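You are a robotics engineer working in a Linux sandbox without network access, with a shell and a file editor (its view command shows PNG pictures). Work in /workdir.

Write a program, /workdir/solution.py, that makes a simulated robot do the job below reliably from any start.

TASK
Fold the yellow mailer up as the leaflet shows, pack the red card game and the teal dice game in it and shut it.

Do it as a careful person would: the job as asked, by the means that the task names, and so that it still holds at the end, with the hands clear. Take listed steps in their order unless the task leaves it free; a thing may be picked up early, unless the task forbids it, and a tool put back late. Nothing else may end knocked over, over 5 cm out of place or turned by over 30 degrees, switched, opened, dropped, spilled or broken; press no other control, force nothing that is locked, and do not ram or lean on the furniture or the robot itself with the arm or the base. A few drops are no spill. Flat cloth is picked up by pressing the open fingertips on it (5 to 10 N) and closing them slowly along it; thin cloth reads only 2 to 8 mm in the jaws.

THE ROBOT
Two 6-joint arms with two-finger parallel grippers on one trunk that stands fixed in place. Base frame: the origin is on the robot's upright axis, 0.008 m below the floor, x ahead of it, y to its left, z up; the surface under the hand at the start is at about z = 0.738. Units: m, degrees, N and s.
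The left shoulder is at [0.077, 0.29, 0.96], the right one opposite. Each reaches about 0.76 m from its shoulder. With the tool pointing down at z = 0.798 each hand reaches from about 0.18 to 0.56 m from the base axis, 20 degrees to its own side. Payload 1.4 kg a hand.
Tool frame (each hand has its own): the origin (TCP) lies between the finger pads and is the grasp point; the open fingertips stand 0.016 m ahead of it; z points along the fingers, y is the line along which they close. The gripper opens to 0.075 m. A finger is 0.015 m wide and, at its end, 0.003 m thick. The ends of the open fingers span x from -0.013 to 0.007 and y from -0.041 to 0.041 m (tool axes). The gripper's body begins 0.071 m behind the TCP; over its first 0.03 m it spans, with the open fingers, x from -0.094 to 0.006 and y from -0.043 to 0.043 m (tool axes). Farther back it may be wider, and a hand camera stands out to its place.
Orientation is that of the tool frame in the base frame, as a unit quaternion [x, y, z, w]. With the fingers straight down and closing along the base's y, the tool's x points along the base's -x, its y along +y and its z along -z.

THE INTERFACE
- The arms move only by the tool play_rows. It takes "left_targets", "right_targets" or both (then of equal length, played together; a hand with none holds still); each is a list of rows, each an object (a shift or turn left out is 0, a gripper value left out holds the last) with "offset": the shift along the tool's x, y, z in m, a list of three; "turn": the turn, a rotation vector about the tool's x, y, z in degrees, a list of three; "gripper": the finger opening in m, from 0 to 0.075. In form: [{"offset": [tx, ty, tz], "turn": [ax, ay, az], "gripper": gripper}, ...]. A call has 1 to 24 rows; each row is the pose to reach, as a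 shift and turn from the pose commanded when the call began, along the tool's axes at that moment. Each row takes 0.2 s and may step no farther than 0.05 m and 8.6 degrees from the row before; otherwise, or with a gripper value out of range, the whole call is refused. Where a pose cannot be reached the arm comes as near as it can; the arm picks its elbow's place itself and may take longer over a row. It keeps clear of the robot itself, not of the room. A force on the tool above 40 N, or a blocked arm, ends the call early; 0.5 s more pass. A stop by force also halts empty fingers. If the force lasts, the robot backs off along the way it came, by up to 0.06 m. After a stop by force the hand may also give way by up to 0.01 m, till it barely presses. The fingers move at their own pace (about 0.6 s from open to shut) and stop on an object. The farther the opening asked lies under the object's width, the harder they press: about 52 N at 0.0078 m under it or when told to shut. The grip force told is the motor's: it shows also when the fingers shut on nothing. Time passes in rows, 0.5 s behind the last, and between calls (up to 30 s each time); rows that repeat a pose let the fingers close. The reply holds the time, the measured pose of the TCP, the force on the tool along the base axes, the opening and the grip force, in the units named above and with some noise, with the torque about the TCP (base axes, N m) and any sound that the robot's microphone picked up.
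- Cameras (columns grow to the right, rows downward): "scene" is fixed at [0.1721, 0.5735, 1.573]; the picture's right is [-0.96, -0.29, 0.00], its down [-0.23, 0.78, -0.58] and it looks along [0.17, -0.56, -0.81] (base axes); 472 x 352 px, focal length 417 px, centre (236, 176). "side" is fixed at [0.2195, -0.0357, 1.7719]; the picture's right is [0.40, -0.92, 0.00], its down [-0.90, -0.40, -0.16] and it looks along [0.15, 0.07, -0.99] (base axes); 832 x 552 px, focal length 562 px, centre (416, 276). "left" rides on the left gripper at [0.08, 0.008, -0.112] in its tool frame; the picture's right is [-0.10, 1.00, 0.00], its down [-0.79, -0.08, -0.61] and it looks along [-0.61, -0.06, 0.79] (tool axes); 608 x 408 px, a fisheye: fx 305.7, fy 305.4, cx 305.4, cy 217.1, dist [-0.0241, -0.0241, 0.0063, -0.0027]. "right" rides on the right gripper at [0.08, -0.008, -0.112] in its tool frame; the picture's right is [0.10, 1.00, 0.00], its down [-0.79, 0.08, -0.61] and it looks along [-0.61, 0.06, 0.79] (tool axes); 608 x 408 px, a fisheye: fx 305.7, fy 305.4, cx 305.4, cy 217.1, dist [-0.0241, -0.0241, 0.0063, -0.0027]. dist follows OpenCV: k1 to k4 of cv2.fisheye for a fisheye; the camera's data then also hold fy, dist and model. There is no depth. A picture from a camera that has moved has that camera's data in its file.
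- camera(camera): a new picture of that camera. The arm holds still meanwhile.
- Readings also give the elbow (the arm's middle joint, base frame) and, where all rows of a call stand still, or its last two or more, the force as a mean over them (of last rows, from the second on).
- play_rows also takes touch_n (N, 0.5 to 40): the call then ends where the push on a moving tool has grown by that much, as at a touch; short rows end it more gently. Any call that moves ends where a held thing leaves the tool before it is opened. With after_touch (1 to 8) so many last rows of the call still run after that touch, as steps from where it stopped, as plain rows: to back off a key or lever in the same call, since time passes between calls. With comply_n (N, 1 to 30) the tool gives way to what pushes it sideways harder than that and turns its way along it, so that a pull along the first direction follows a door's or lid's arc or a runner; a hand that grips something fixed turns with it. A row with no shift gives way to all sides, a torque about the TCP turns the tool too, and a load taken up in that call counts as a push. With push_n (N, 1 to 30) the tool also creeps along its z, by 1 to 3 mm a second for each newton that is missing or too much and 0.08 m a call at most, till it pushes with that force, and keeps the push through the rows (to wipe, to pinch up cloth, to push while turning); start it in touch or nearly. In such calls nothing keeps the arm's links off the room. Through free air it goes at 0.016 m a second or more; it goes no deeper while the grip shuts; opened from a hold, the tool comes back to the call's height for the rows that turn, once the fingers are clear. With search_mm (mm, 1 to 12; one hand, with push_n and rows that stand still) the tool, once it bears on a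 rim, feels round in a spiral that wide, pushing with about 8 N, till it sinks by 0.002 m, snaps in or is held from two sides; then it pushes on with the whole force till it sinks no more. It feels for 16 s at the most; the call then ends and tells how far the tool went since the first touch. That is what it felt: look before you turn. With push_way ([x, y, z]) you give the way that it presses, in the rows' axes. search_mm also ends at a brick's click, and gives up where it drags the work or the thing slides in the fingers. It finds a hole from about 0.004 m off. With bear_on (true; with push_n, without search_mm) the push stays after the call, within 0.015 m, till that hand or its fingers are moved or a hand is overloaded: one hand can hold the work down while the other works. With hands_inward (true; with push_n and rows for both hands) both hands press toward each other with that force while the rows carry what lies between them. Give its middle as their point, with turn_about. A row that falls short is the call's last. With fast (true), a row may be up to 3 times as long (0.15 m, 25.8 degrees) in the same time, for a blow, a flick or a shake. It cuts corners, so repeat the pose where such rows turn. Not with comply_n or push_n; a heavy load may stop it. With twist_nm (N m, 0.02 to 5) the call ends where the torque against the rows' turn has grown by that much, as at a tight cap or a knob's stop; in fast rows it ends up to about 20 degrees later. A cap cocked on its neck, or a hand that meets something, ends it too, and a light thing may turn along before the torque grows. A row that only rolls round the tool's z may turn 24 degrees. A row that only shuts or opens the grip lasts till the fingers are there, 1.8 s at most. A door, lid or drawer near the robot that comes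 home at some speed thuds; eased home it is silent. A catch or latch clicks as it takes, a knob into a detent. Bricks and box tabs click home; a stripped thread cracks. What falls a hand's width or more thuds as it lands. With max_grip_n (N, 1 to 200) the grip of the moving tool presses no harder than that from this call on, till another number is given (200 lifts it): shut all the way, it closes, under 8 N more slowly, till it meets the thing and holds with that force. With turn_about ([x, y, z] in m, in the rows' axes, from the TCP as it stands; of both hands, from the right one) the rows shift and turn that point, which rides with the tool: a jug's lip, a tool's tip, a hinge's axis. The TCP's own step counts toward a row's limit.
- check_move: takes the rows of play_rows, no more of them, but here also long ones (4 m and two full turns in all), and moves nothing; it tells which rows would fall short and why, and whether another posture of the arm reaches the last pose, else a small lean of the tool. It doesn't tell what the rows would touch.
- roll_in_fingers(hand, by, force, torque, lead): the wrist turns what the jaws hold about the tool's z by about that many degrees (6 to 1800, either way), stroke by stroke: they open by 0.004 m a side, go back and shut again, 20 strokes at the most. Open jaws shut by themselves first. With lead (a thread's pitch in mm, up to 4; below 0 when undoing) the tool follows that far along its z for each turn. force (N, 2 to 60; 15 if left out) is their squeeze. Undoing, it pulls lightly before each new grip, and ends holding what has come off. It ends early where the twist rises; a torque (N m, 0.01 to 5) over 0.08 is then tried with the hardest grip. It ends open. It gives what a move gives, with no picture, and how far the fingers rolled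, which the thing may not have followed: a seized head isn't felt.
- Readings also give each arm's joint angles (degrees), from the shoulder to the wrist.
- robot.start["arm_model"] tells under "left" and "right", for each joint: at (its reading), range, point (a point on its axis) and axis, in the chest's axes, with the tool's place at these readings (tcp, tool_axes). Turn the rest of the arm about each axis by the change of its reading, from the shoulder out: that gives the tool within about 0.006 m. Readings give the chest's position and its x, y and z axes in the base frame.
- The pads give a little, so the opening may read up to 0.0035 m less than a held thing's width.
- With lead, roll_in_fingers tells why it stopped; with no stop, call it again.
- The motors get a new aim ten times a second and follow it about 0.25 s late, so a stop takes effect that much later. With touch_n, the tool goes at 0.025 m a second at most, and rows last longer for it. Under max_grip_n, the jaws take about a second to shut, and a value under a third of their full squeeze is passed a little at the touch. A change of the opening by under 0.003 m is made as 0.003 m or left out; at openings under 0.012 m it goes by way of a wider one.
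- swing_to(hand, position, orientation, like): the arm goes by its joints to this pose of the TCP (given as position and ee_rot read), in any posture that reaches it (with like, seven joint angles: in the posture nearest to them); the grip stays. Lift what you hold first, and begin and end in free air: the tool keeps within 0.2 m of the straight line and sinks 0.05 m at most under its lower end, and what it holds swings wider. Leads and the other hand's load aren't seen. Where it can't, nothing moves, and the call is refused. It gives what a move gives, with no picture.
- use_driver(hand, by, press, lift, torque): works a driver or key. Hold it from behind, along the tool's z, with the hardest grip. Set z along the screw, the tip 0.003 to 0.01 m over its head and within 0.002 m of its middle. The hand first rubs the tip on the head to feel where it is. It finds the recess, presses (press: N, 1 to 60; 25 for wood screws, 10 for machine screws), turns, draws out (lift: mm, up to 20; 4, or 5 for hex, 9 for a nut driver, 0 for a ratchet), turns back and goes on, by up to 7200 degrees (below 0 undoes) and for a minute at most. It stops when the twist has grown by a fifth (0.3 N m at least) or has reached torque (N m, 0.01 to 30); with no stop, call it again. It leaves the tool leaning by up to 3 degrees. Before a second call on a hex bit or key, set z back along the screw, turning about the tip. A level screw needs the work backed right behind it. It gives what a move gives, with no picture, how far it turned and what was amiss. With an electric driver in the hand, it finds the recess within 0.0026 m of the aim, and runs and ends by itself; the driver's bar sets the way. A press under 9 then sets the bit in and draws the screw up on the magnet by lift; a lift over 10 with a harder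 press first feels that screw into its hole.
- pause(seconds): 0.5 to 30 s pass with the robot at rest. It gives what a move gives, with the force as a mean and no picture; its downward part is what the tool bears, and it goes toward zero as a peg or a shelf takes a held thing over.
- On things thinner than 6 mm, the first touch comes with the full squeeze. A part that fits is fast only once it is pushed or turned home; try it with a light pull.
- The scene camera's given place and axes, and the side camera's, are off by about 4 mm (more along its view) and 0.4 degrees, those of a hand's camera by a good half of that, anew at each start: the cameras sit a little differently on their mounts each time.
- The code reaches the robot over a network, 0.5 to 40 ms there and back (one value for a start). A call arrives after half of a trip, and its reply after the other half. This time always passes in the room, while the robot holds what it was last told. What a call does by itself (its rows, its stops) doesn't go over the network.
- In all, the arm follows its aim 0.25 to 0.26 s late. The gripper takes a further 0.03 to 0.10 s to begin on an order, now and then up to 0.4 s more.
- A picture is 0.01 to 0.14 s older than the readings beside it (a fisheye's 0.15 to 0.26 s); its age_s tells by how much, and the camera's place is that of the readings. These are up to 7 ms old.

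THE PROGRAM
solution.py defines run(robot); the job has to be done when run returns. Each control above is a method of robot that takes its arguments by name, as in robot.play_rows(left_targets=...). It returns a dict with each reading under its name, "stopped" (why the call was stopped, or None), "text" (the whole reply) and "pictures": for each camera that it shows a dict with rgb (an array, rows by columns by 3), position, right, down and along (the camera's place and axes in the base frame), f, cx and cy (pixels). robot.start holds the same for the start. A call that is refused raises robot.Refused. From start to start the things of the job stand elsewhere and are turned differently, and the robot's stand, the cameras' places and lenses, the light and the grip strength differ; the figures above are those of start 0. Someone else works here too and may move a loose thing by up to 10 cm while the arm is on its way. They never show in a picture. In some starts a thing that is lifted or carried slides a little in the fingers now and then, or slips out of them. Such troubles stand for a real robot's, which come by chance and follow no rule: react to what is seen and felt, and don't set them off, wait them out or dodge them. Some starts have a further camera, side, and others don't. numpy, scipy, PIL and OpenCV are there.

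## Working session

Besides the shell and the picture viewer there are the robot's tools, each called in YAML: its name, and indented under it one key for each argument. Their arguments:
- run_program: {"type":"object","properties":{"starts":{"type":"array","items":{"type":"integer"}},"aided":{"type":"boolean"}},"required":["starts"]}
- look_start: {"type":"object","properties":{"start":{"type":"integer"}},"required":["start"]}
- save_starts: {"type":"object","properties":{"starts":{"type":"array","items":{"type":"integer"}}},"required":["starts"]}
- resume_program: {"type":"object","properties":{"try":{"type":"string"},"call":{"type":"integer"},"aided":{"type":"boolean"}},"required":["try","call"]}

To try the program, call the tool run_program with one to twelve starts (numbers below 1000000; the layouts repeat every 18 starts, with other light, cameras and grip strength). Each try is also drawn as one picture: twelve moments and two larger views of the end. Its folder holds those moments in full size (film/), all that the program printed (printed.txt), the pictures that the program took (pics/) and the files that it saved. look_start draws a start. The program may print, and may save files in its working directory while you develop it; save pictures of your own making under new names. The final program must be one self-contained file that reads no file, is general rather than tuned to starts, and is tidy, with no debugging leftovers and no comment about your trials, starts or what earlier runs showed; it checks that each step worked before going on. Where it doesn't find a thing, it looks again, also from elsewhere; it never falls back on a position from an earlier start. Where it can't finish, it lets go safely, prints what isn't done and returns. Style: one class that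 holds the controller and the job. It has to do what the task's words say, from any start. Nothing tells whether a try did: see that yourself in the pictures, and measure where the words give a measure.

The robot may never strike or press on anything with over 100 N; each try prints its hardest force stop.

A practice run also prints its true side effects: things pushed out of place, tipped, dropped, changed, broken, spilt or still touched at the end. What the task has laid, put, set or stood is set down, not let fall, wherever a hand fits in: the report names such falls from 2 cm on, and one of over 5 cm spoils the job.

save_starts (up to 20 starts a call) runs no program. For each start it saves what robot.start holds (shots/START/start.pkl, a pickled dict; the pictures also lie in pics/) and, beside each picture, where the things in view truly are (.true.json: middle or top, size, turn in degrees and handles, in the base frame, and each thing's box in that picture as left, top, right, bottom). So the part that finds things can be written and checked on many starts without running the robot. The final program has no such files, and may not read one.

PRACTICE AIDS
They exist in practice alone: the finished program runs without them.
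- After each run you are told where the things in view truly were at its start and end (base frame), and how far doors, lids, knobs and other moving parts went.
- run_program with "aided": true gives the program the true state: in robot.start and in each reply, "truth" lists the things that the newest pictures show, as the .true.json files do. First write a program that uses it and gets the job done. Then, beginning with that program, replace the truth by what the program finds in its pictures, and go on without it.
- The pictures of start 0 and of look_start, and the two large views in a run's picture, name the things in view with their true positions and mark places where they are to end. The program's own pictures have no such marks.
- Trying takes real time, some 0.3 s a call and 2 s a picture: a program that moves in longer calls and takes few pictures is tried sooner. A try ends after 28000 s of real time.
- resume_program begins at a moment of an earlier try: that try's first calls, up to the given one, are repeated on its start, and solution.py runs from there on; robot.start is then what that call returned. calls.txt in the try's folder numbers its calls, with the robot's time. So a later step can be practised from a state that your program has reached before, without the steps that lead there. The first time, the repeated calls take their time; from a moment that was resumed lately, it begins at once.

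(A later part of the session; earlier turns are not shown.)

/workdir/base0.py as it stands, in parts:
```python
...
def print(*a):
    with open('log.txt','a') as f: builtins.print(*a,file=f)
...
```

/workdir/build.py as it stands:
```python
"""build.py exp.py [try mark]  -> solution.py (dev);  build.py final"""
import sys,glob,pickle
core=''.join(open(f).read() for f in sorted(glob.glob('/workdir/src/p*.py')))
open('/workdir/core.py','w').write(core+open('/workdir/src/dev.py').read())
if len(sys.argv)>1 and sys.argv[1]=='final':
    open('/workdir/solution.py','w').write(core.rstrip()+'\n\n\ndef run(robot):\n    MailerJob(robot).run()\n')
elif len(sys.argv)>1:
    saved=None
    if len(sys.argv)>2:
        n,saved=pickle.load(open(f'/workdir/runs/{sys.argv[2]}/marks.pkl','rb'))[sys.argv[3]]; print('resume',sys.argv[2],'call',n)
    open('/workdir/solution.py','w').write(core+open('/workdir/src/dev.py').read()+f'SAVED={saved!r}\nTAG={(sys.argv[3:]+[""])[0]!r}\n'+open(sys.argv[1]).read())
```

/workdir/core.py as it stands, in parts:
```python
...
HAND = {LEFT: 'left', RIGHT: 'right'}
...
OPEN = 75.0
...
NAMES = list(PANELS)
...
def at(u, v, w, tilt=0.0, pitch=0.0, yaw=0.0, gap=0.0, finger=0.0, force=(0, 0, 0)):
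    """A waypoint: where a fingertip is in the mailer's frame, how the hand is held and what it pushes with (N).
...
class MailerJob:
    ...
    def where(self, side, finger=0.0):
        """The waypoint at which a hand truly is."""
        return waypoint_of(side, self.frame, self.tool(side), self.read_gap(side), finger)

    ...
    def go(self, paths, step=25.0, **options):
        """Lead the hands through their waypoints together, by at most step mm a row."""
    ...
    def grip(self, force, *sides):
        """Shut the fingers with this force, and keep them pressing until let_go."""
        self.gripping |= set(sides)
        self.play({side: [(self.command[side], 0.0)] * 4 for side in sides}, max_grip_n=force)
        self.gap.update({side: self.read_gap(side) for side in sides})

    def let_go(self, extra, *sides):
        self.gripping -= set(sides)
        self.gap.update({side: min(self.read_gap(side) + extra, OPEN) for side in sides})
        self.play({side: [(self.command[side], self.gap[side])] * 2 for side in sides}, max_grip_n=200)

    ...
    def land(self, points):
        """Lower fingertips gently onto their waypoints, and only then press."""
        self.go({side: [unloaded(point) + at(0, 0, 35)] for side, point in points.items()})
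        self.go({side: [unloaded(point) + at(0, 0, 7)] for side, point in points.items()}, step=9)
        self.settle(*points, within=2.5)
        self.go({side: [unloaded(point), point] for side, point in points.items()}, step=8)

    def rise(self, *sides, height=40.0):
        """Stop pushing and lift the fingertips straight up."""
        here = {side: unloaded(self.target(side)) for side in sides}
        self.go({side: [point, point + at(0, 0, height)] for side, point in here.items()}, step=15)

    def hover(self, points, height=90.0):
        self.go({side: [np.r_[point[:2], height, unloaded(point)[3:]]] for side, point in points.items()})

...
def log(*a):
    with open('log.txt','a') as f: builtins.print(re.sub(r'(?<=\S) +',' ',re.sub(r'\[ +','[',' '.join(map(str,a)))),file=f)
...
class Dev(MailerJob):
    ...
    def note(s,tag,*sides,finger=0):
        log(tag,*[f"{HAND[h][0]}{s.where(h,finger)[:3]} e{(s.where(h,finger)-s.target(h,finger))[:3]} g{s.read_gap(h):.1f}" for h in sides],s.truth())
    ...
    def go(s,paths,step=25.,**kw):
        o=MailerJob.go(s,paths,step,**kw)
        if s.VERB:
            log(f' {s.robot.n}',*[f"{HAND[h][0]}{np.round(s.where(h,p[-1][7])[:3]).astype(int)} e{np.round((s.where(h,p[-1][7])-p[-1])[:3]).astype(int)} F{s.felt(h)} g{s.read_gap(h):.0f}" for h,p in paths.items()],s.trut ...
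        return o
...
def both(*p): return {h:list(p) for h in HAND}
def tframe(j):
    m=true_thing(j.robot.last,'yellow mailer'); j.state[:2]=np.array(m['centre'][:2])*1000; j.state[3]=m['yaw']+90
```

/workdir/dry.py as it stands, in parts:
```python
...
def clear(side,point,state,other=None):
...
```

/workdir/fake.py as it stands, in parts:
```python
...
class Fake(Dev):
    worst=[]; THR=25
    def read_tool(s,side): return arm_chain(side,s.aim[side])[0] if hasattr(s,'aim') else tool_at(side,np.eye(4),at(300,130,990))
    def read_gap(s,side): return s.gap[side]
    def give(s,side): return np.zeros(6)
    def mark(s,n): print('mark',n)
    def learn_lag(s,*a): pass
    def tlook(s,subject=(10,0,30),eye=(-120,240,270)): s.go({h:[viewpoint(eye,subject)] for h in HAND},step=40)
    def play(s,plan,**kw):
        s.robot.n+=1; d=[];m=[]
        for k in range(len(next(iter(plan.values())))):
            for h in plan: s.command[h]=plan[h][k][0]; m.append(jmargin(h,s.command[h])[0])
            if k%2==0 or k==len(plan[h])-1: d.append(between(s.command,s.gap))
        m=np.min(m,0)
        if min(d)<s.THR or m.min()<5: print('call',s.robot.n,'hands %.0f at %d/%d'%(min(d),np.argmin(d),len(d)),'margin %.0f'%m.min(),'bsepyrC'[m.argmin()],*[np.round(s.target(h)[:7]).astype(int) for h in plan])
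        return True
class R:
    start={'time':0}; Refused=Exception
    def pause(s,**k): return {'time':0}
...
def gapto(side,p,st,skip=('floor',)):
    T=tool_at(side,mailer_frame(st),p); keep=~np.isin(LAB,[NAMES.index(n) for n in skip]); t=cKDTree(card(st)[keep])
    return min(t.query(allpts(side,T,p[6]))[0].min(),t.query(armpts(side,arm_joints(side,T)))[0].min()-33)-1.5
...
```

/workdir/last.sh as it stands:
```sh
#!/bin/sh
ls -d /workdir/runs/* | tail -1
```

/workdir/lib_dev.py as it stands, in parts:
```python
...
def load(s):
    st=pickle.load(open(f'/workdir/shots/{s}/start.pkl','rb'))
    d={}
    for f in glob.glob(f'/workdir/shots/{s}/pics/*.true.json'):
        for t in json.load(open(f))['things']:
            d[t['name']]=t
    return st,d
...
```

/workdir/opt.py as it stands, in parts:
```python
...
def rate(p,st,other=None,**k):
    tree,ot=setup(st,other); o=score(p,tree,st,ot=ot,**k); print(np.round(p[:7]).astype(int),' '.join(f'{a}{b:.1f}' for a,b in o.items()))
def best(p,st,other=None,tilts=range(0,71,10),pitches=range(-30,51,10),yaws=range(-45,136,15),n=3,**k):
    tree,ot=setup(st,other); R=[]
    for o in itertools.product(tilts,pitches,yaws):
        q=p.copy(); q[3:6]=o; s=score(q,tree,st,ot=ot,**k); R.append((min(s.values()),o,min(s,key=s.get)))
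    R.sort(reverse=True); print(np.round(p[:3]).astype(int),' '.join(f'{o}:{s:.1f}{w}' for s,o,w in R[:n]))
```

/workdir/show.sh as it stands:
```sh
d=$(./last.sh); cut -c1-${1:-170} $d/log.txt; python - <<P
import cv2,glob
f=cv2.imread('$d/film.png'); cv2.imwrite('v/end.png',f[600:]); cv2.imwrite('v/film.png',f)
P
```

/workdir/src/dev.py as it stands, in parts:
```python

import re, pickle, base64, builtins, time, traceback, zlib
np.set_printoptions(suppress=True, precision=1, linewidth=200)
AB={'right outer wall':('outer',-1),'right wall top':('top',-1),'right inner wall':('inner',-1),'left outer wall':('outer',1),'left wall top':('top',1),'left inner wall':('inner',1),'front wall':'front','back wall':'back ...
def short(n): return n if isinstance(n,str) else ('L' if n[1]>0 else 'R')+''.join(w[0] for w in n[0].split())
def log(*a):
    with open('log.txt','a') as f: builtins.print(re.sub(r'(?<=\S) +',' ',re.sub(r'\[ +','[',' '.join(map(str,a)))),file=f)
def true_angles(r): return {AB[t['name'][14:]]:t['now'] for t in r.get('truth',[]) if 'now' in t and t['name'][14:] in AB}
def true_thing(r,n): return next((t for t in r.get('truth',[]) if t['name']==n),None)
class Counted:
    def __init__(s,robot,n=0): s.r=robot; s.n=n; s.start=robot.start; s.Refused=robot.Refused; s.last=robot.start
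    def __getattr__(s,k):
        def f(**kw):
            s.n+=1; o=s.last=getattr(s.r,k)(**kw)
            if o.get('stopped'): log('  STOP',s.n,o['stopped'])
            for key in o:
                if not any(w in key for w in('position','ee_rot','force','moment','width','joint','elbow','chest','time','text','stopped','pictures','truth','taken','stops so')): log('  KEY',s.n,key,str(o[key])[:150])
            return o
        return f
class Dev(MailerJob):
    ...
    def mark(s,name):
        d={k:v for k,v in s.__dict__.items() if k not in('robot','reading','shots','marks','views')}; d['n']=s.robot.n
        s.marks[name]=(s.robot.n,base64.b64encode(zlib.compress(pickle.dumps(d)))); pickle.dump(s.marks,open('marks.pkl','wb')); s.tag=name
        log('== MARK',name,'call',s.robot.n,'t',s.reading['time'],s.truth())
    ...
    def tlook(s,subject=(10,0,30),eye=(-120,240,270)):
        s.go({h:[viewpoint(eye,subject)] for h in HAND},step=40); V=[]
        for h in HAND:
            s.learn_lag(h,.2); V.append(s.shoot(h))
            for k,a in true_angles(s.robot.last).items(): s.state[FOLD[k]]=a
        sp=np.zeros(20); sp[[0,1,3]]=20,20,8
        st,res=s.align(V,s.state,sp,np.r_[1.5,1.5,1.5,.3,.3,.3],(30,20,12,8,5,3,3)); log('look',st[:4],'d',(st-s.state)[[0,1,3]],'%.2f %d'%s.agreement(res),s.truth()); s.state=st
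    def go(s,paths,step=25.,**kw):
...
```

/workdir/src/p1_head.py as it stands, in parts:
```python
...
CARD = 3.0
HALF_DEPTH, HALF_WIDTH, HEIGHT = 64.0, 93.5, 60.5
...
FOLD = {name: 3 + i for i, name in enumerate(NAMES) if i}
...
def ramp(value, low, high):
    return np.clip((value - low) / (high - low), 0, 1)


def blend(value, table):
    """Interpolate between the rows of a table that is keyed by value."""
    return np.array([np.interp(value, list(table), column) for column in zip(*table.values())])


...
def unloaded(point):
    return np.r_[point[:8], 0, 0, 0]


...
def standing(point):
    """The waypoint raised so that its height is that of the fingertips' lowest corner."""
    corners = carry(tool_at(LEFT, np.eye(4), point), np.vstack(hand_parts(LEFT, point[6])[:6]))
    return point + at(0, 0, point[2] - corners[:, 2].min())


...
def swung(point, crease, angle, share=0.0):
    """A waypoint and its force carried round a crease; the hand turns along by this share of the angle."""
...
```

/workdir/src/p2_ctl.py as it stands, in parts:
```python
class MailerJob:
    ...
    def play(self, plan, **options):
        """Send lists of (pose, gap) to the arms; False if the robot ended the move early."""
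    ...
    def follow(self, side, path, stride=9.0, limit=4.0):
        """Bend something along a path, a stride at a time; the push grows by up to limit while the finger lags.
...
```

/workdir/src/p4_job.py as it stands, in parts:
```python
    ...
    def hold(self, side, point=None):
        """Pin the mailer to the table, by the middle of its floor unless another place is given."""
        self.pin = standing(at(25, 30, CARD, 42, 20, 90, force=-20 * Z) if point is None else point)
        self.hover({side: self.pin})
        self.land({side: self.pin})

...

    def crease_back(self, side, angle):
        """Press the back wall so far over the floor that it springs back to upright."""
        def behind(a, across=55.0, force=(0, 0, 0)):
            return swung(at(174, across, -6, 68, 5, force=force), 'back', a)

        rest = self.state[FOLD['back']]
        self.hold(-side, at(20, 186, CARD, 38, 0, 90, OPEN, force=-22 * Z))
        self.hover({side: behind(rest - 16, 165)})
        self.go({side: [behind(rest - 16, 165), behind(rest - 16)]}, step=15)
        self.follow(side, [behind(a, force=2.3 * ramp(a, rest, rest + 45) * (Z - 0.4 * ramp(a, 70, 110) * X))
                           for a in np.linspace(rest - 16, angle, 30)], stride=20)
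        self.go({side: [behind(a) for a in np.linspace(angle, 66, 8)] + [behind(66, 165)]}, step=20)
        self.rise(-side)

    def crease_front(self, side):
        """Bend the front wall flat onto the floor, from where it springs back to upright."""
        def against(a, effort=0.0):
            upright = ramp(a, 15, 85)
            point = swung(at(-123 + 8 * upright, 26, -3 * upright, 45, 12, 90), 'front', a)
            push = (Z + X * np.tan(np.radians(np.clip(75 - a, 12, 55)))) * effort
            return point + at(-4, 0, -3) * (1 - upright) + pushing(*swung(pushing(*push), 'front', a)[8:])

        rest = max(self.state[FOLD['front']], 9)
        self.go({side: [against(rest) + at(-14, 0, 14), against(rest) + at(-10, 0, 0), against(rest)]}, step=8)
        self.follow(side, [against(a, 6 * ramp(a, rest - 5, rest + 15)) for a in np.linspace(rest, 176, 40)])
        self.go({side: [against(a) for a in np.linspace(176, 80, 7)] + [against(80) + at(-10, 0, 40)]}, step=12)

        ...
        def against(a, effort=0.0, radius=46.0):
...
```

```bash
cd /workdir && python - <<'E'
import pickle,numpy as np
for r in ('036','037'):
  T=pickle.load(open(f'runs/{r}_start3/trace.pkl','rb'))
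  print([(t['n'],int(t['force'][2]),int(np.linalg.norm(t['ft']))) for t in T if t['force'][2]<-19])
E
cat > e11.py <<'E'
def pnick(j,side,anchor,lean,L,P,N,top=36):
    f=anchor[7]; g=min(OPEN,L+17); a=anchor+lean*(np.degrees(3/g)+1.5)+at(0,0,0,gap=g,force=-8*Z)
    j.VERB=False; j.hover({side:a}); j.land({side:a}); j.VERB=True
    j.grip(10,side); j.note('grip',side,finger=f)
    a[:2]=j.where(side,f)[:2]; a[6]=j.gap[side]; a[10]=-P
    j.go({side:[a]}); j.grip(N,side); j.note('grip',side,finger=f); log(j.reading[HAND[side]+'_gripper_force'])
    for k in (12,24,top,top+8): j.go({side:[a-lean*k]},step=5)
    j.VERB=False; j.go({side:[a-lean*18]}); j.let_go(12,side); j.rise(side,height=70)
def experiment(j):
    j.go(both(at(60,220,120,20,10,40,OPEN)))
    pnick(j,-1,at(-56,26,3,0,0,90,0,1),at(0,0,0,0,1),59,22,15); j.go({-1:[at(60,220,120,20,10,40,OPEN)]}); tframe(j)
    pnick(j,-1,at(0,151,3,0,0,0,0,-1),at(0,0,0,1),56,20,22); j.go({-1:[at(60,220,120,20,10,40,OPEN)]}); tframe(j)
    pnick(j,1,at(197,75,6,0,36,0,0,-1),at(0,0,0,1),49.5,20,13,28); j.go({1:[at(60,220,120,20,10,40,OPEN)]}); tframe(j)
    pnick(j,-1,at(197,74,6,0,36,0,0,-1),at(0,0,0,1),49.5,20,15,28)
    j.VERB=False; j.tlook((60,0,0))
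E
python fake.py e11.py 012_start3 drag
```

```text
[(88, -22, 27), (114, -20, 25), (121, -20, 29), (123, -20, 21), (135, -20, 24)]
[(41, -22, 28), (42, -22, 28), (43, -22, 24), (44, -22, 24), (45, -22, 24), (46, -22, 22), (47, -22, 19), (48, -22, 21), (54, -20, 26), (55, -20, 26), (56, -20, 20), (57, -20, 21), (58, -20, 16), (59, -20, 16), (60, -20, 17), (61, -20, 17), (67, -22, 27), (68, -22, 27), (69, -22, 25), (70, -22, 25), (71, -22, 27), (72, -22, 25), (73, -22, 23), (74, -22, 24)]Traceback (most recent call last):
  File "/workdir/fake.py", line 36, in <module>
    exec(open(sys.argv[1]).read()); experiment(j)
                                    ~~~~~~~~~~^^^
  File "<string>", line 11, in experiment
  File "<string>", line 6, in pnick
KeyError: 'right_gripper_force'
```

```bash
cd /workdir && sed -i "s/start={'time':0}; Refused/start=__import__('collections').defaultdict(float); Refused/" fake.py && python fake.py e11.py 012_start3 drag;  python build.py e11.py 012_start3 drag
```

```text
resume 012_start3 call 36
```

resume_program:
  try: "012_start3"
  call: 36
  aided: true

```text
start 3: the program ran to its end; ended at 160 s after 68 calls; force stops 1, the hardest at 40 N; side effects: none; picture: runs/038_start3/film.png
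truly, at the start (base frame, m): yellow mailer middle [0.369, -0.066, 0.733], turned -104.0 degrees; red card game middle [0.392, 0.307, 0.743], turned 127.0 degrees; yellow mailer inside top [0.372, -0.067, 0.735], turned -104.0 degrees; teal dice game middle [0.482, -0.372, 0.744], turned -94.0 degrees; yellow mailer left front ear middle [0.307, 0.071, 0.733], turned to -0.0 degrees (shut 90.0, open 0.0); yellow mailer right outer wall middle [0.339, -0.186, 0.733], turned to 0.0 degrees (shut 90.0, open 0.0); yellow mailer right wall top middle [0.332, -0.218, 0.733], turned to 0.0 degrees (shut 90.0, open 0.0); yellow mailer left outer wall middle [0.398, 0.053, 0.733], turned to 0.0 degrees (shut 90.0, open 0.0); yellow mailer right back ear middle [0.43, -0.203, 0.733], turned to 0.0 degrees (shut 90.0, open 0.0); yellow mailer left wall top middle [0.405, 0.085, 0.733], turned to 0.0 degrees (shut 90.0, open 0.0); yellow mailer right inner wall middle [0.324, -0.249, 0.733], turned to 0.0 degrees (shut 90.0, open 0.0); yellow mailer left inner wall middle [0.413, 0.117, 0.733], turned to 0.0 degrees (shut 90.0, open 0.0); yellow mailer right front ear middle [0.251, -0.159, 0.733], turned to -0.0 degrees (shut 90.0, open 0.0); yellow mailer front wall middle [0.278, -0.044, 0.733], turned to 0.0 degrees (shut 90.0, open 0.0); yellow mailer back wall middle [0.46, -0.088, 0.733], turned to -0.0 degrees (shut 90.0, open 0.0); yellow mailer left back ear middle [0.486, 0.027, 0.733], turned to 0.0 degrees (shut 90.0, open 0.0)
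truly, at the end (base frame, m): yellow mailer middle [0.38, -0.043, 0.733], turned -100.0 degrees; red card game middle [0.392, 0.307, 0.743], turned 127.0 degrees; yellow mailer inside top [0.384, -0.044, 0.735], turned -100.0 degrees; teal dice game middle [0.482, -0.372, 0.744], turned -94.0 degrees; yellow mailer right front ear middle [0.27, -0.145, 0.74], turned to 0.0 degrees (shut 90.0, open 0.0); yellow mailer left front ear middle [0.309, 0.089, 0.74], turned to 0.0 degrees (shut 90.0, open 0.0); yellow mailer left outer wall middle [0.4, 0.078, 0.733], turned to 0.0 degrees (shut 90.0, open 0.0); yellow mailer left wall top middle [0.406, 0.11, 0.733], turned to -0.0 degrees (shut 90.0, open 0.0); yellow mailer left inner wall middle [0.411, 0.142, 0.733], turned to -0.0 degrees (shut 90.0, open 0.0); yellow mailer right inner wall middle [0.349, -0.228, 0.739], turned to 13.0 degrees (shut 90.0, open 0.0); yellow mailer right wall top middle [0.354, -0.197, 0.733], turned to -1.3 degrees (shut 90.0, open 0.0); yellow mailer right outer wall middle [0.359, -0.165, 0.733], turned to 0.1 degrees (shut 90.0, open 0.0); yellow mailer left back ear middle [0.491, 0.058, 0.733], turned to 0.1 degrees (shut 90.0, open 0.0); yellow mailer front wall middle [0.289, -0.028, 0.74], turned to 13.2 degrees (shut 90.0, open 0.0); yellow mailer right back ear middle [0.451, -0.176, 0.733], turned to 0.0 degrees (shut 90.0, open 0.0); yellow mailer back wall middle [0.472, -0.059, 0.733], turned to -0.0 degrees (shut 90.0, open 0.0)
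truly, parts that move: yellow mailer left front ear turns from 90 (shut) to 0 (open) degrees: -0 at the start, -0 to -0 on the way, 0 at the end; yellow mailer right outer wall turns from 90 (shut) to 0 (open) degrees: 0 at the start, -0.1 to 0.2 on the way, 0.1 at the end; yellow mailer right wall top turns from 90 (shut) to 0 (open) degrees: 0 at the start, -1.5 to 0.1 on the way, -1.3 at the end; yellow mailer left outer wall turns from 90 (shut) to 0 (open) degrees: 0 at the start, 0 to 0.1 on the way, 0 at the end; yellow mailer right back ear turns from 90 (shut) to 0 (open) degrees: 0 at the start, 0 to 0 on the way, 0 at the end; yellow mailer left wall top turns from 90 (shut) to 0 (open) degrees: 0 at the start, 0 to 0 on the way, -0 at the end; yellow mailer right inner wall turns from 90 (shut) to 0 (open) degrees: 0 at the start, 0 to 43 on the way, 13 at the end; yellow mailer left inner wall turns from 90 (shut) to 0 (open) degrees: 0 at the start, 0 to 0 on the way, -0 at the end
```

```bash
cd /workdir && ./show.sh 130
```

```text
grip r[-66.4 25.4 5.1] e[-3.3 -0.6 2.6] g60.8 M[378 -54 733] -13
 43 r[-67 26 5] e[-1 1 2] F[-0.3 -0.1 -22.3] g61 
grip r[-67.6 26.5 5. ] e[-1.2 1.1 2. ] g60.8 M[378 -54 733] -13
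14.9
 45 r[-64 26 6] e[2 1 3] F[-0.1 0. -24.8] g60 front=11
 46 r[-65 27 7] e[1 2 4] F[-0.5 -0.5 -23.2] g60 front=23
 47 r[-69 28 8] e[-3 3 5] F[-0.3 -0.1 -23.1] g55 front=34 M[379 -54 733] -14
 48 r[-69 29 8] e[-2 3 5] F[-0.3 -0.2 -22.8] g55 front=42
grip r[1.6 162.7 2.9] e[1.5 3.8 0.4] g57.2 front=13 Rt=-0 M[378 -56 733] -13
 59 r[3 165 3] e[1 2 0] F[0.1 0.2 -19.1] g55 
grip r[1.7 170.7 3. ] e[0.1 4.3 0.2] g49.7 front=13 Rt=-0 M[378 -56 733] -13
18.5
 61 r[2 168 5] e[0 5 2] F[-0.2 -0.3 -21.4] g50 Ri=11
 62 r[1 168 7] e[0 5 4] F[-0.1 -0.1 -21.4] g50 Rt=0 Ri=23
 63 r[1 167 8] e[-1 4 5] F[-0.3 0.3 -21.5] g50 Ri=35
 64 r[0 166 10] e[-1 4 7] F[-0.5 0.7 -21.4] g50 Ri=43
  KEY 66 right hand out of reach, approached as far as the arm can row 1 (row 1: the arm can't take that pose from this posture; s
grip l[198.1 87.7 11.2] e[1.1 2.6 5.9] g46.1 Rt=-1 Ri=13 M[382 -49 733] -13
 75 l[197 87 9] e[-1 0 3] F[-0.7 -0.3 -19.5] g46 
grip l[196.5 88.2 6.6] e[-1.6 0.1 0.6] g45.4 Rt=-1 Ri=13 M[382 -49 733] -13
12.6
 77 l[195 85 7] e[-3 -3 1] F[-1. 1.1 -19. ] g45 Lw=9
 78 l[196 86 9] e[-2 -2 3] F[-0.6 0.5 -19.6] g45 Lw=22
 79 l[197 84 13] e[-2 -3 7] F[0. 0.7 -20.6] g45 Lw=27
 80 l[195 83 10] e[-3 -4 4] F[1.8 0.9 -26.3] g45 Lw=35
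grip r[209.3 85.6 7. ] e[12.3 3.5 1.6] g50.4 Lw=10 Rt=-1 M[382 -51 733] -13
  STOP 93 stopped in row 4 (right hand): the force on the tool passed its limit at 40 N (the readings are from after the stop); th
 93 r[208 88 7] e[-1 2 1] F[3.8 -0.6 -5.2] g49 Rw=1 M[383 -51 733] -13
grip r[211. 115.4 8.2] e[2.8 3.3 2.6] g0.0 Rt=-1 Ri=13 M[384 -47 733] -9
25.1
 95 r[208 114 9] e[-2 28 3] F[0.7 -0.4 -21. ] g0 Rw=-0 M[381 -45 733] -10
 96 r[207 114 9] e[-3 28 3] F[-0.8 -0.3 -19.2] g0 
 97 r[207 114 10] e[-3 28 4] F[-1.3 -0.3 -18.6] g0 
 98 r[207 112 11] e[-2 26 5] F[-2.2 -0.5 -16.6] g0 
look [377.7 -46.1 732.4 -9.7] d [-4.3 2.9 3.3] 0.90 439 front=13 Rt=-1 Ri=13 M[380 -43 733] -10
END t 159.4 calls 104 front=13 Rt=-1 Ri=13 M[380 -43 733] -10
```

```bash
cd /workdir && grep -n -E "^ *(65|66|67)\b" runs/038_start3/calls.txt | cut -c1-600; python - <<'E'
from core import *
T=pickle.load(open(f'runs/038_start3/trace.pkl','rb'))
for t in T:
    if 62<=t['n']<=68 or t['n'] in (92,93): print(t['n'],t['rows'][-1],t['q'],t['aim'],t['ft'])
E
grep -h KEY runs/*/log.txt | cut -c1-260 | sort | uniq | head
```

```text
65:65 89.4 s play_rows
66:66 92.0 s play_rows
67:67 93.8 s play_rows
62 [ 18.7  44.3 110.9  33.9 105.4  34.7] [ 18.3  39.1 109.7  42.6 105.4  32.8] [ 18.4  39.  109.7  42.6 105.2  32.7] [-2.9, -3.8, 24.1]
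63 [ 23.5  51.8 100.4  41.9 111.2  43.4] [ 23.3  46.7  99.4  55.  113.4  40.9] [ 23.2  46.4  99.6  55.1 113.3  40.5] [-4.2, -4.6, 24.1]
64 [ 26.2  57.9  92.2  48.1 114.7  49.7] [ 26.1  52.9  91.4  64.4 117.9  46.9] [ 25.9  52.6  91.8  64.4 117.9  46.2] [-1.7, -0.2, 22.5]
65 [ 15.4  40.2 116.4  29.4 101.2  29.8] [ 15.6  36.1 114.1  37.  101.3  29.1] [ 15.7  36.1 114.   37.1 100.6  29.1] [2.9, 1.9, 20.9]
66 [ 15.4  40.2 116.4  29.4 101.2  29.8] [ 15.7  35.8 114.1  39.2 101.5  28.7] [ 15.7  35.8 114.1  39.2 101.5  28.7] [0.2, -1.0, 0.6]
67 [ 15.8  25.6 109.2  53.4 101.4  28.7] [ 15.7  32.  110.7  46.3 101.5  28.3] [ 15.7  26.2 109.8  53.  101.5  28.7] [0.7, 0.2, -2.3]
68 [ -3.8  11.  118.8  34.8  70.4 -27.3] [ -3.3  16.7 121.4  27.1  71.  -26.5] [ -3.5  11.6 118.5  35.4  71.  -26.9] [5.2, 1.1, 0.1]
92 [ 13.2  47.6 107.4   5.7 100.1  22.1] [ 13.8  46.5 101.7  -3.5 102.7  22.2] [ 14.1  45.4 102.8  -3.1 101.   23.1] [-7.3, 0.4, 26.6]
93 [ 12.   54.2 107.7  16.2  98.5  20.2] [ 13.4  46.8  98.9   0.2 102.   22.6] [ 13.4  46.8  98.9   0.2 102.   22.6] [-1.3, -0.5, 4.5]
  KEY 10 taken 
  KEY 101 the left forearm leant on something, up to 4 N 
  KEY 107 the left forearm leant on something, up to 4 N 
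  KEY 11 taken 
  KEY 13 taken 
  KEY 14 taken 
  KEY 16 taken 
  KEY 17 taken 
  KEY 19 taken 
  KEY 20 taken 
```

```bash
cd /workdir
python - <<'E'
import re
s=open('src/p4_job.py').read()
def rep(s,name,new):
    i=s.index(f'    def {name}('); m=re.search(r'\n    (def |@|# ----)',s[i+5:]); k=i+5+m.start()+1 if m else len(s)
    return s[:i]+new.strip('\n')+'\n\n'+s[k:] if new else s[:i]+s[k:]
open('ed.py','w').write('''import re
def rep(f,name,new):
    s=open(f).read()
    if f'    def {name}(' not in s: open(f,'w').write(s+new.strip('\\n')+'\\n\\n'); return
    i=s.index(f'    def {name}('); m=re.search(r'\\n    (def |@|# ----)',s[i+5:]); k=i+5+m.start()+1 if m else len(s)
    open(f,'w').write(s[:i]+new.strip('\\n')+'\\n\\n'+s[k:] if new else s[:i]+s[k:])
def sub(f,a,b):
    s=open(f).read(); assert s.count(a)==1,(s.count(a),a); open(f,'w').write(s.replace(a,b))
P1,P2,P3,P4,DEV='src/p1_head.py','src/p2_ctl.py','src/p3_vis.py','src/p4_job.py','src/dev.py'
''')
from ed import *
rep(P4,'nick','''
    def nick(self, side, anchor, width, angle):
        """Get a panel off the table: one finger stands on its crease, the other nips its edge and carries it up."""
        lean = at(0, 0, 0, pitch=1) if anchor[7] > 0 else at(0, 0, 0, tilt=1)
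        anchor = standing(anchor) + 4.5 * lean + at(0, 0, 0, gap=width + 16, force=-10 * Z)
        self.hover({side: anchor})
        self.land({side: anchor})
        self.play({side: [(self.command[side], width + 2)] * 2}, max_grip_n=15)
        anchor[:2], anchor[6], anchor[10] = self.where(side, anchor[7])[:2], width + 2, -21
        self.gap[side] = anchor[6]
        self.go({side: [anchor]})
        self.grip(15, side)
        self.go({side: [anchor - angle * lean]}, step=5)
        self.go({side: [anchor - 16 * lean]})
        self.gripping.clear()
        self.go({side: [unloaded(anchor) - 16 * lean + at(0, 0, 0, gap=12)]}, max_grip_n=200)
        self.rise(side, height=50)
''')
rep(P4,'crease_back','''
    def crease_back(self, side, angle):
        """Press the back wall so far over the floor that it springs back to upright."""
        def behind(a, across=50.0, effort=0.0):
            radius, tilt, pitch = blend(a, {70: (110, 68, 0), 110: (62, 55, -3), 130: (52, 45, 0)})
            force = effort / radius * (Z - 0.5 * ramp(a, 60, 80) * ramp(-a, -150, -120) * X)
            return swung(at(HALF_DEPTH + radius, across, -6, tilt, pitch, force=force), 'back', a)

        rest = self.state[FOLD['back']]
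        self.hold(-side, at(20, 186, CARD, 38, 0, 90, OPEN, force=-22 * Z))
        self.hover({side: behind(rest - 16, 165)})
        self.go({side: [behind(rest - 16, 165), behind(rest - 16)]}, step=15)
        self.follow(side, [behind(a, effort=np.interp(a, (rest, rest + 45, 130, 145), (0, 230, 230, 480)))
                           for a in np.linspace(rest - 16, angle, 40)], stride=14)
        self.go({side: [behind(a) for a in np.linspace(angle, 64, 8)] + [behind(64, 165)]}, step=20)
        self.rise(-side)
''')
sub(P4,"6 * ramp(a, rest - 5, rest + 15)) for a in np.linspace(rest, 176, 40)])","np.interp(a, (rest - 5, rest + 25, 130, 145), (0, 4.2, 4.2, 9)))\n                           for a in np.linspace(rest, 176, 40)])")
sub(P4,"        self.go({side: [against(rest) + at(-14, 0, 14),","        self.hover({side: against(rest) + at(-14, 0, 0)}, 60)\n        self.go({side: [against(rest) + at(-14, 0, 14),")
sub(DEV,"str(o[key])[:150]","str(o[key])[:400]")
E
cat > e10.py <<'E'
def chk(j,name,guess,tag,low):
    j.VERB=False; j.state[FOLD[name]]=guess; j.tlook(); j.mark(tag); j.VERB=True
    assert j.state[FOLD[name]]>=low and j.agree>.6
def experiment(j):
    W=-1; j.VERB=True; T=['work','front','back','ears','wall']; k=T.index(j.tag)
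    if k<1:
        j.go({-W:[at(0,200,130,25,10,60,OPEN)]})
        j.VERB=False; j.nick(W,at(-56,26,CARD,0,0,90,0,1),59,44); chk(j,'front',13,'nick',5)
        j.VERB=False; j.hold(-W); j.VERB=True; j.crease_front(W); j.rise(-W,height=80); chk(j,'front',85,'front',60)
    if k<2: j.crease_back(W,170); chk(j,'back',82,'back',60)
E
sed -i "s/s.truth()); s.state=st/s.truth()); s.state=st; s.agree=s.agreement(res)[0]/; s/sp\[\[0,1,3\]\]=20,20,8/sp[[0,1,3,4,5]]=20,20,8,8,8/; s/log('look',st\[:4\]/log('look',st[:6]/" src/dev.py; sed -i "s/worst=\[\]; THR=25/agree=1; THR=20/" fake.py
python build.py; python fake.py e10.py 035_start3 work
```

```text
call 95 hands 19 at 1/2 margin 40 p [-92  26  10   0 -11  90  73]
call 96 hands 5 at 2/3 margin 32 p [-92  26  60   0 -11  90  73]
mark nick
mark front
mark back
```

```bash
cd /workdir && sed -i 's/at(0,200,130,25,10,60,OPEN)/at(-20,260,150,25,10,60,OPEN)/' e10.py; python fake.py e10.py 035_start3 work;  python build.py e10.py 035_start3 work
```

```text
mark nick
mark front
mark back
resume 035_start3 call 84
```

resume_program:
  try: "035_start3"
  call: 84
  aided: true

```text
start 3: the program ran to its end; ended at 230 s after 97 calls; force stops 0; side effects: none; picture: runs/039_start3/film.png
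truly, at the start (base frame, m): yellow mailer middle [0.369, -0.066, 0.733], turned -104.0 degrees; red card game middle [0.392, 0.307, 0.743], turned 127.0 degrees; yellow mailer inside top [0.372, -0.067, 0.735], turned -104.0 degrees; teal dice game middle [0.482, -0.372, 0.744], turned -94.0 degrees; yellow mailer left front ear middle [0.307, 0.071, 0.733], turned to -0.0 degrees (shut 90.0, open 0.0); yellow mailer right outer wall middle [0.339, -0.186, 0.733], turned to 0.0 degrees (shut 90.0, open 0.0); yellow mailer right wall top middle [0.332, -0.218, 0.733], turned to 0.0 degrees (shut 90.0, open 0.0); yellow mailer left outer wall middle [0.398, 0.053, 0.733], turned to 0.0 degrees (shut 90.0, open 0.0); yellow mailer right back ear middle [0.43, -0.203, 0.733], turned to 0.0 degrees (shut 90.0, open 0.0); yellow mailer left wall top middle [0.405, 0.085, 0.733], turned to 0.0 degrees (shut 90.0, open 0.0); yellow mailer right inner wall middle [0.324, -0.249, 0.733], turned to 0.0 degrees (shut 90.0, open 0.0); yellow mailer left inner wall middle [0.413, 0.117, 0.733], turned to 0.0 degrees (shut 90.0, open 0.0); yellow mailer right front ear middle [0.251, -0.159, 0.733], turned to -0.0 degrees (shut 90.0, open 0.0); yellow mailer front wall middle [0.278, -0.044, 0.733], turned to 0.0 degrees (shut 90.0, open 0.0); yellow mailer back wall middle [0.46, -0.088, 0.733], turned to -0.0 degrees (shut 90.0, open 0.0); yellow mailer left back ear middle [0.486, 0.027, 0.733], turned to 0.0 degrees (shut 90.0, open 0.0)
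truly, at the end (base frame, m): yellow mailer middle [0.395, -0.029, 0.733], turned -101.0 degrees; red card game middle [0.392, 0.307, 0.743], turned 127.0 degrees; yellow mailer inside top [0.399, -0.03, 0.735], turned -101.0 degrees; teal dice game middle [0.482, -0.372, 0.744], turned -94.0 degrees; yellow mailer right lid wing middle [0.426, -0.14, 0.856], turned to 15.6 degrees (shut 90.0, open 0.0); yellow mailer left lid wing middle [0.469, 0.062, 0.856], turned to 0.1 degrees (shut 90.0, open 0.0); yellow mailer tuck flap middle [0.444, -0.039, 0.943], turned to 0.0 degrees (shut 90.0, open 0.0); yellow mailer right front ear middle [0.299, -0.131, 0.761], turned to -18.7 degrees (shut 90.0, open 0.0); yellow mailer left front ear middle [0.342, 0.099, 0.761], turned to -18.7 degrees (shut 90.0, open 0.0); yellow mailer lid middle [0.45, -0.04, 0.855], turned to 1.5 degrees (shut 90.0, open 0.0); yellow mailer right outer wall middle [0.372, -0.15, 0.733], turned to 0.1 degrees (shut 90.0, open 0.0); yellow mailer left outer wall middle [0.417, 0.091, 0.733], turned to -0.1 degrees (shut 90.0, open 0.0); yellow mailer left wall top middle [0.423, 0.124, 0.733], turned to -0.0 degrees (shut 90.0, open 0.0); yellow mailer front wall middle [0.33, -0.017, 0.762], turned to 85.8 degrees (shut 90.0, open 0.0); yellow mailer right wall top middle [0.366, -0.183, 0.733], turned to 0.0 degrees (shut 90.0, open 0.0); yellow mailer left inner wall middle [0.429, 0.156, 0.733], turned to 0.2 degrees (shut 90.0, open 0.0)
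truly, parts that move: yellow mailer left front ear turns from 90 (shut) to 0 (open) degrees: -0 at the start, -37.8 to 0.3 on the way, -18.7 at the end; yellow mailer right outer wall turns from 90 (shut) to 0 (open) degrees: 0 at the start, 0 to 0.2 on the way, 0.1 at the end; yellow mailer right wall top turns from 90 (shut) to 0 (open) degrees: 0 at the start, 0 to 0 on the way, 0 at the end; yellow mailer left outer wall turns from 90 (shut) to 0 (open) degrees: 0 at the start, -0.3 to 2 on the way, -0.1 at the end; yellow mailer right back ear turns from 90 (shut) to 0 (open) degrees: 0 at the start, -49.9 to 0 on the way, -26.1 at the end; yellow mailer left wall top turns from 90 (shut) to 0 (open) degrees: 0 at the start, -0.2 to 1.3 on the way, -0 at the end; yellow mailer right inner wall turns from 90 (shut) to 0 (open) degrees: 0 at the start, 0 to 0 on the way, -0 at the end; yellow mailer left inner wall turns from 90 (shut) to 0 (open) degrees: 0 at the start, 0 to 1.1 on the way, 0.2 at the end
```

```bash
cd /workdir && ./show.sh 150
```

```text
 85 l[-20 262 149] e[0 2 -1] F[0. -0.2 0.3] g75 Rw=19 M[399 -30 733] -11
look [395. -30.9 732.4 -11.5 13.9 35.6] d [-4.5 0.6 -0.1] 0.92 403 front=14 Rw=19 M[396 -29 733] -11
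== MARK nick call 99 t 132.3 front=14 Rw=19 M[396 -29 733] -11
 105 r[-140 28 58] e[0 2 -2] F[0.1 -0.2 0.3] g0 back=36 lid=-0
 106 r[-126 27 9] e[0 1 -2] F[-0.4 2.1 3. ] g0 
 107 r[-119 28 19] e[3 2 0] F[2.3 -0.4 0.9] g0 front=24
 108 r[-115 28 28] e[1 2 -1] F[4.2 -0.5 0.3] g0 front=34
 109 r[-111 28 33] e[-2 2 -2] F[4.7 0.5 2. ] g0 front=40
 110 r[-108 28 37] e[-3 2 -2] F[5.4 -0.6 0.7] g0 front=45
 111 r[-102 22 46] e[-1 -4 4] F[5.8 -1. -0.7] g0 front=53
 112 r[-86 19 55] e[5 -7 7] F[4.1 0.6 0.3] g0 front=70
 113 r[-74 24 53] e[3 -2 1] F[3.1 1.4 1. ] g0 front=83
 114 r[-67 24 53] e[-2 -2 0] F[3.5 1.2 -0.2] g0 front=90
 115 r[-63 24 51] e[-5 -2 -1] F[4. 1.6 -0.6] g0 front=94
 116 r[-57 24 50] e[-3 -2 -1] F[3.6 2.3 0. ] g0 front=102
 117 r[-51 24 49] e[-3 -2 -1] F[3.9 1.7 -1. ] g0 front=109
 118 r[-44 24 46] e[-2 -2 -1] F[3.4 2.1 -1. ] g0 front=118
 119 r[-39 24 43] e[-4 -2 -1] F[3.8 1.1 -3.2] g0 front=126
 120 r[-33 26 38] e[-3 0 -3] F[3.9 1.3 -4.5] g0 front=136 Lfe=-3 Rfe=-3
 121 r[-31 25 34] e[-6 -1 -1] F[5.4 -0.7 -10.6] g0 front=143 Lfe=-15 Rfe=-15
 122 r[-37 23 28] e[-15 -3 -2] F[5.9 -0.3 -12.5] g0 front=144 Lfe=-21 Rfe=-21
 123 r[-36 23 27] e[-15 -3 -2] F[5.9 0.4 -12.3] g0 front=145 Lfe=-23 Rfe=-23
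 124 r[-36 23 27] e[-15 -3 -2] F[6.2 0.3 -13.2] g0 front=146 Lfe=-26 Rfe=-26
 125 r[-36 23 27] e[-15 -3 -2] F[6.6 -0.1 -14.4] g0 front=147 Lfe=-28 Rfe=-28
 126 r[-36 23 27] e[-15 -3 -1] F[6.7 -0.5 -15.1] g0 Lfe=-29 Rfe=-29
 127 r[-36 23 27] e[-15 -3 -1] F[6.7 -0.5 -15.1] g0 Lfe=-30 Rfe=-30
 128 r[-36 23 27] e[-15 -3 -1] F[6.7 -0.5 -15.1] g0 front=148
 129 r[-36 23 27] e[-15 -3 -1] F[6.6 -0.5 -15.1] g0 
 130 r[-36 23 27] e[-15 -3 -1] F[6.6 -0.4 -15. ] g0 Lfe=-31 Rfe=-31
 131 r[-36 23 27] e[-15 -3 -1] F[6.6 -0.3 -14.9] g0 Lfe=-32 Rfe=-32
 132 r[-36 23 26] e[-15 -3 -2] F[6.6 -0.3 -14.8] g0 Lfe=-33 Rfe=-33
 133 r[-36 23 26] e[-15 -3 -2] F[6.5 -0.2 -14.6] g0 
 134 r[-36 23 26] e[-15 -3 -2] F[6.5 -0.1 -14.5] g0 Lfe=-34 Rfe=-34
 135 r[-36 22 26] e[-16 -4 -2] F[6.4 0. -14.6] g0 front=149 Lfe=-38 Rfe=-38
 136 r[-87 25 93] e[1 -1 1] F[0.5 -1. -1. ] g0 front=89 Lfe=-19 Rfe=-19
 137 l[26 30 87] e[1 0 -1] F[-0.4 1.1 0.6] g0 
look [395.1 -29.7 732.4 -11.2 91. 35.6] d [0.1 1.2 0.3] 0.90 386 front=89 Lfe=-19 Rfe=-19 Rw=19 M[396 -29 733] -11
== MARK front call 140 t 179.1 front=89 Lfe=-19 Rfe=-19 Rw=19 M[396 -29 733] -11
 141 l[20 186 91] e[0 0 1] F[-0.2 0.1 -0.1] g75 
 142 l[23 186 44] e[3 0 2] F[-0.3 -0.1 -0.3] g75 
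 143 l[23 186 15] e[3 0 1] F[-0.4 0.1 0. ] g75 
 146 l[23 186 7] e[3 0 1] F[-0.3 0.2 -22.4] g75 back=35 Lo=-0
 147 r[169 166 91] e[-1 1 1] F[0.6 -0.6 -0.1] g0 
 148 r[167 52 26] e[-3 2 -5] F[-0. -0.1 0. ] g0 back=37 Lo=0 Lt=-0
 149 r[162 51 36] e[-3 1 -8] F[-0.2 0.5 0.4] g0 back=41 Lo=1 M[396 -29 735] -11 tilt1
 150 r[160 50 48] e[-3 0 -4] F[-0.7 0.9 0.2] g0 back=44 Lo=2 Lt=0 M[396 -29 737] -11 tilt2
 151 r[154 49 60] e[-3 -1 -2] F[-0.2 0.3 0.6] g0 back=47 Lt=1 M[396 -29 739] -11 tilt3
 152 r[143 50 71] e[-5 0 -1] F[-0.2 0. 0.6] g0 back=52 lid=1 Li=1 Rw=20 M[396 -29 740] -11 tilt3
 153 r[132 49 82] e[-5 -1 -2] F[-0. -0.2 0.5] g0 back=57 M[396 -29 742] -11 tilt4
 154 r[119 49 91] e[-5 -1 -3] F[0.3 -0.6 0.6] g0 back=62 lid=2 Lbe=-0 Rw=21 M[396 -29 743] -11 tilt4
 155 r[104 50 96] e[-5 0 -6] F[-1.1 0.2 0.3] g0 back=70 Rw=19 M[396 -29 742] -11 tilt4
 156 r[83 53 91] e[-7 3 -7] F[-0.8 -0.7 -0.1] g0 back=82 lid=3 Lt=-0 Li=0 M[396 -29 736] -11 tilt2
 157 r[69 52 83] e[-1 2 -4] F[-1. -1. -0.5] g0 back=92 Lo=0 M[396 -29 733] -11
 158 r[58 51 74] e[0 1 -1] F[-1.6 -0.4 -1.1] g0 back=102
 159 r[49 52 60] e[-1 2 -2] F[-1.6 -0.3 -1.6] g0 back=113 lid=2
 160 r[33 51 49] e[-6 1 -1] F[-0.7 -0.1 -2.7] g0 back=131
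 161 r[27 51 42] e[1 1 5] F[-2.7 -1.4 -8.7] g0 back=140 Lbe=-6 Rbe=-5
 162 r[25 51 40] e[6 1 10] F[-2.9 -2.9 -11.6] g0 back=143 Lbe=-12 Rbe=-12
 163 r[24 51 38] e[6 1 11] F[-3.2 -3.3 -13.1] g0 back=145 Lbe=-17 Rbe=-17
 164 r[22 51 37] e[5 1 11] F[-3.4 -3.5 -14.4] g0 back=146 Lbe=-21 Rbe=-21
 165 r[22 51 36] e[5 1 12] F[-3.5 -3.9 -16. ] g0 back=148 Lbe=-25 Rbe=-25
 166 r[20 51 34] e[4 1 12] F[-3.8 -3.9 -17.2] g0 back=149 Lbe=-29 Rbe=-29
 167 r[18 51 32] e[3 1 12] F[-3.6 -4.2 -18.7] g0 back=151 Lbe=-34 Rbe=-34
 168 r[18 51 31] e[4 1 13] F[-3.1 -4.9 -19.3] g0 front=88 back=152 Lbe=-40 Rbe=-40 Rw=18
 169 r[17 52 29] e[3 2 11] F[-3.2 -4.3 -18.7] g0 front=86 back=154 lid=0 Lbe=-47 Rbe=-47 Rw=16
 170 r[16 51 29] e[2 1 11] F[-3.2 -4.1 -18.6] g0 back=155 lid=-1 Lbe=-53 Rbe=-50
 171 r[16 51 29] e[2 1 11] F[-3.2 -4.1 -18.6] g0 
 172 r[16 51 29] e[2 1 11] F[-3.2 -4.1 -18.6] g0 Lbe=-54
 173 r[16 51 29] e[2 1 11] F[-3.2 -4.1 -18.6] g0 
 174 r[16 51 29] e[2 1 11] F[-3.2 -4.1 -18.6] g0 
 175 r[16 51 29] e[2 1 11] F[-3.2 -4.1 -18.6] g0 lid=-0
 176 r[16 51 29] e[2 1 11] F[-3.2 -4.1 -18.6] g0 
 177 r[122 166 97] e[3 1 0] F[0.2 -0.7 -0.2] g0 lid=2 Lo=-0 Lt=0 Lbe=-28 Rbe=-26
 178 l[22 187 46] e[2 1 -1] F[-0.1 0.5 0.1] g75 M[395 -29 733] -11
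look [395.7 -31.6 732.4 -10.9 85.4 92.5] d [0.6 -1.9 0.2] 0.74 294 front=86 lid=2 Lo=-0 Lfe=-19 Rfe=-19 Rw=16 M[395 -29 733] -11
== MARK back call 181 t 229.5 front=86 lid=2 Lo=-0 Lfe=-19 Rfe=-19 Rw=16 M[395 -29 733] -11
END t 229.5 calls 181 front=86 lid=2 Lo=-0 Lfe=-19 Rfe=-19 Rw=16 M[395 -29 733] -11
```

```bash
cd /workdir
cat > t.py <<'E'
from opt import *
H=standing(at(25,30,CARD,42,20,90))
def ear(a,o,r=46,h=16):
    st=mk(400,0,0,front=88,back=88,lid=2,Lbe=a,Lw=15); p=swung(swung(at(64+h,90+r,-3.5),'back ear',a),'back',88); p[3:6]=o; return p,st
for a in (-30,0,45,80,100,125,145,165):
    p,st=ear(a,blend(a,{0: (40, -8, 10), 45: (45, 5, 10), 80: (40, 30, 20),125: (40, 22, 90), 160: (46, 22, 92)}))
    print(a,'wing/lid gap %.0f'%gapto(1,p,st,[n for n in NAMES if n not in('lid','tuck',('wing',1))]),end=' '); rate(p,st,H)
    if 40<a<130: best(p,st,H,n=5,tilts=range(25,66,10),pitches=range(0,51,10),yaws=range(-20,121,20))
E
python t.py
```

```text
-30 wing/lid gap 38 [ 92 127  17  40  -8  10   0] card-0.2 low2.8 joint1.1 arm5.8 other8.2
0 wing/lid gap 28 [ 70 136  17  40  -8  10   0] card-0.3 low2.0 joint1.9 arm5.9 other8.2
45 wing/lid gap 18 [ 36 126  19  45   5  10   0] card0.8 low2.5 joint3.6 arm4.9 other7.3
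[ 36 126  19] (45, 0, 0):1.2card (45, 0, 20):1.1card (55, 0, 20):0.9low (35, 0, -20):0.7card (55, 0, 0):0.7low
80 wing/lid gap -0 [ 20 103  19  40  30  20   0] card-0.0 low1.9 joint2.8 arm3.1 other5.4
[ 20 103  19] (55, 10, 0):1.4card (55, 0, 0):1.2card (55, 20, 0):1.2card (45, 40, 0):1.1card (45, 40, -20):1.0card
100 wing/lid gap -1 [18 87 19 40 26 51  0] card-0.0 low1.6 joint2.9 arm2.4 other3.4
[18 87 19] (45, 30, -20):1.2card (55, 30, 0):1.0card (45, 20, -20):1.0card (45, 40, 0):0.8card (55, 40, 0):0.7card
125 wing/lid gap 19 [24 68 19 40 22 90  0] card0.1 low1.8 joint3.0 arm1.8 other1.3
[24 68 19] (55, 30, -20):0.9card (45, 20, 100):0.9card (35, 20, 120):0.8card (55, 20, -20):0.8card (45, 20, 120):0.7card
145 wing/lid gap 12 [34 55 19 43 22 91  0] card0.8 low1.9 joint3.2 arm1.4 other1.0
165 wing/lid gap 1 [48 47 18 46 22 92  0] card0.1 low1.4 joint3.4 arm0.9 other0.9
```

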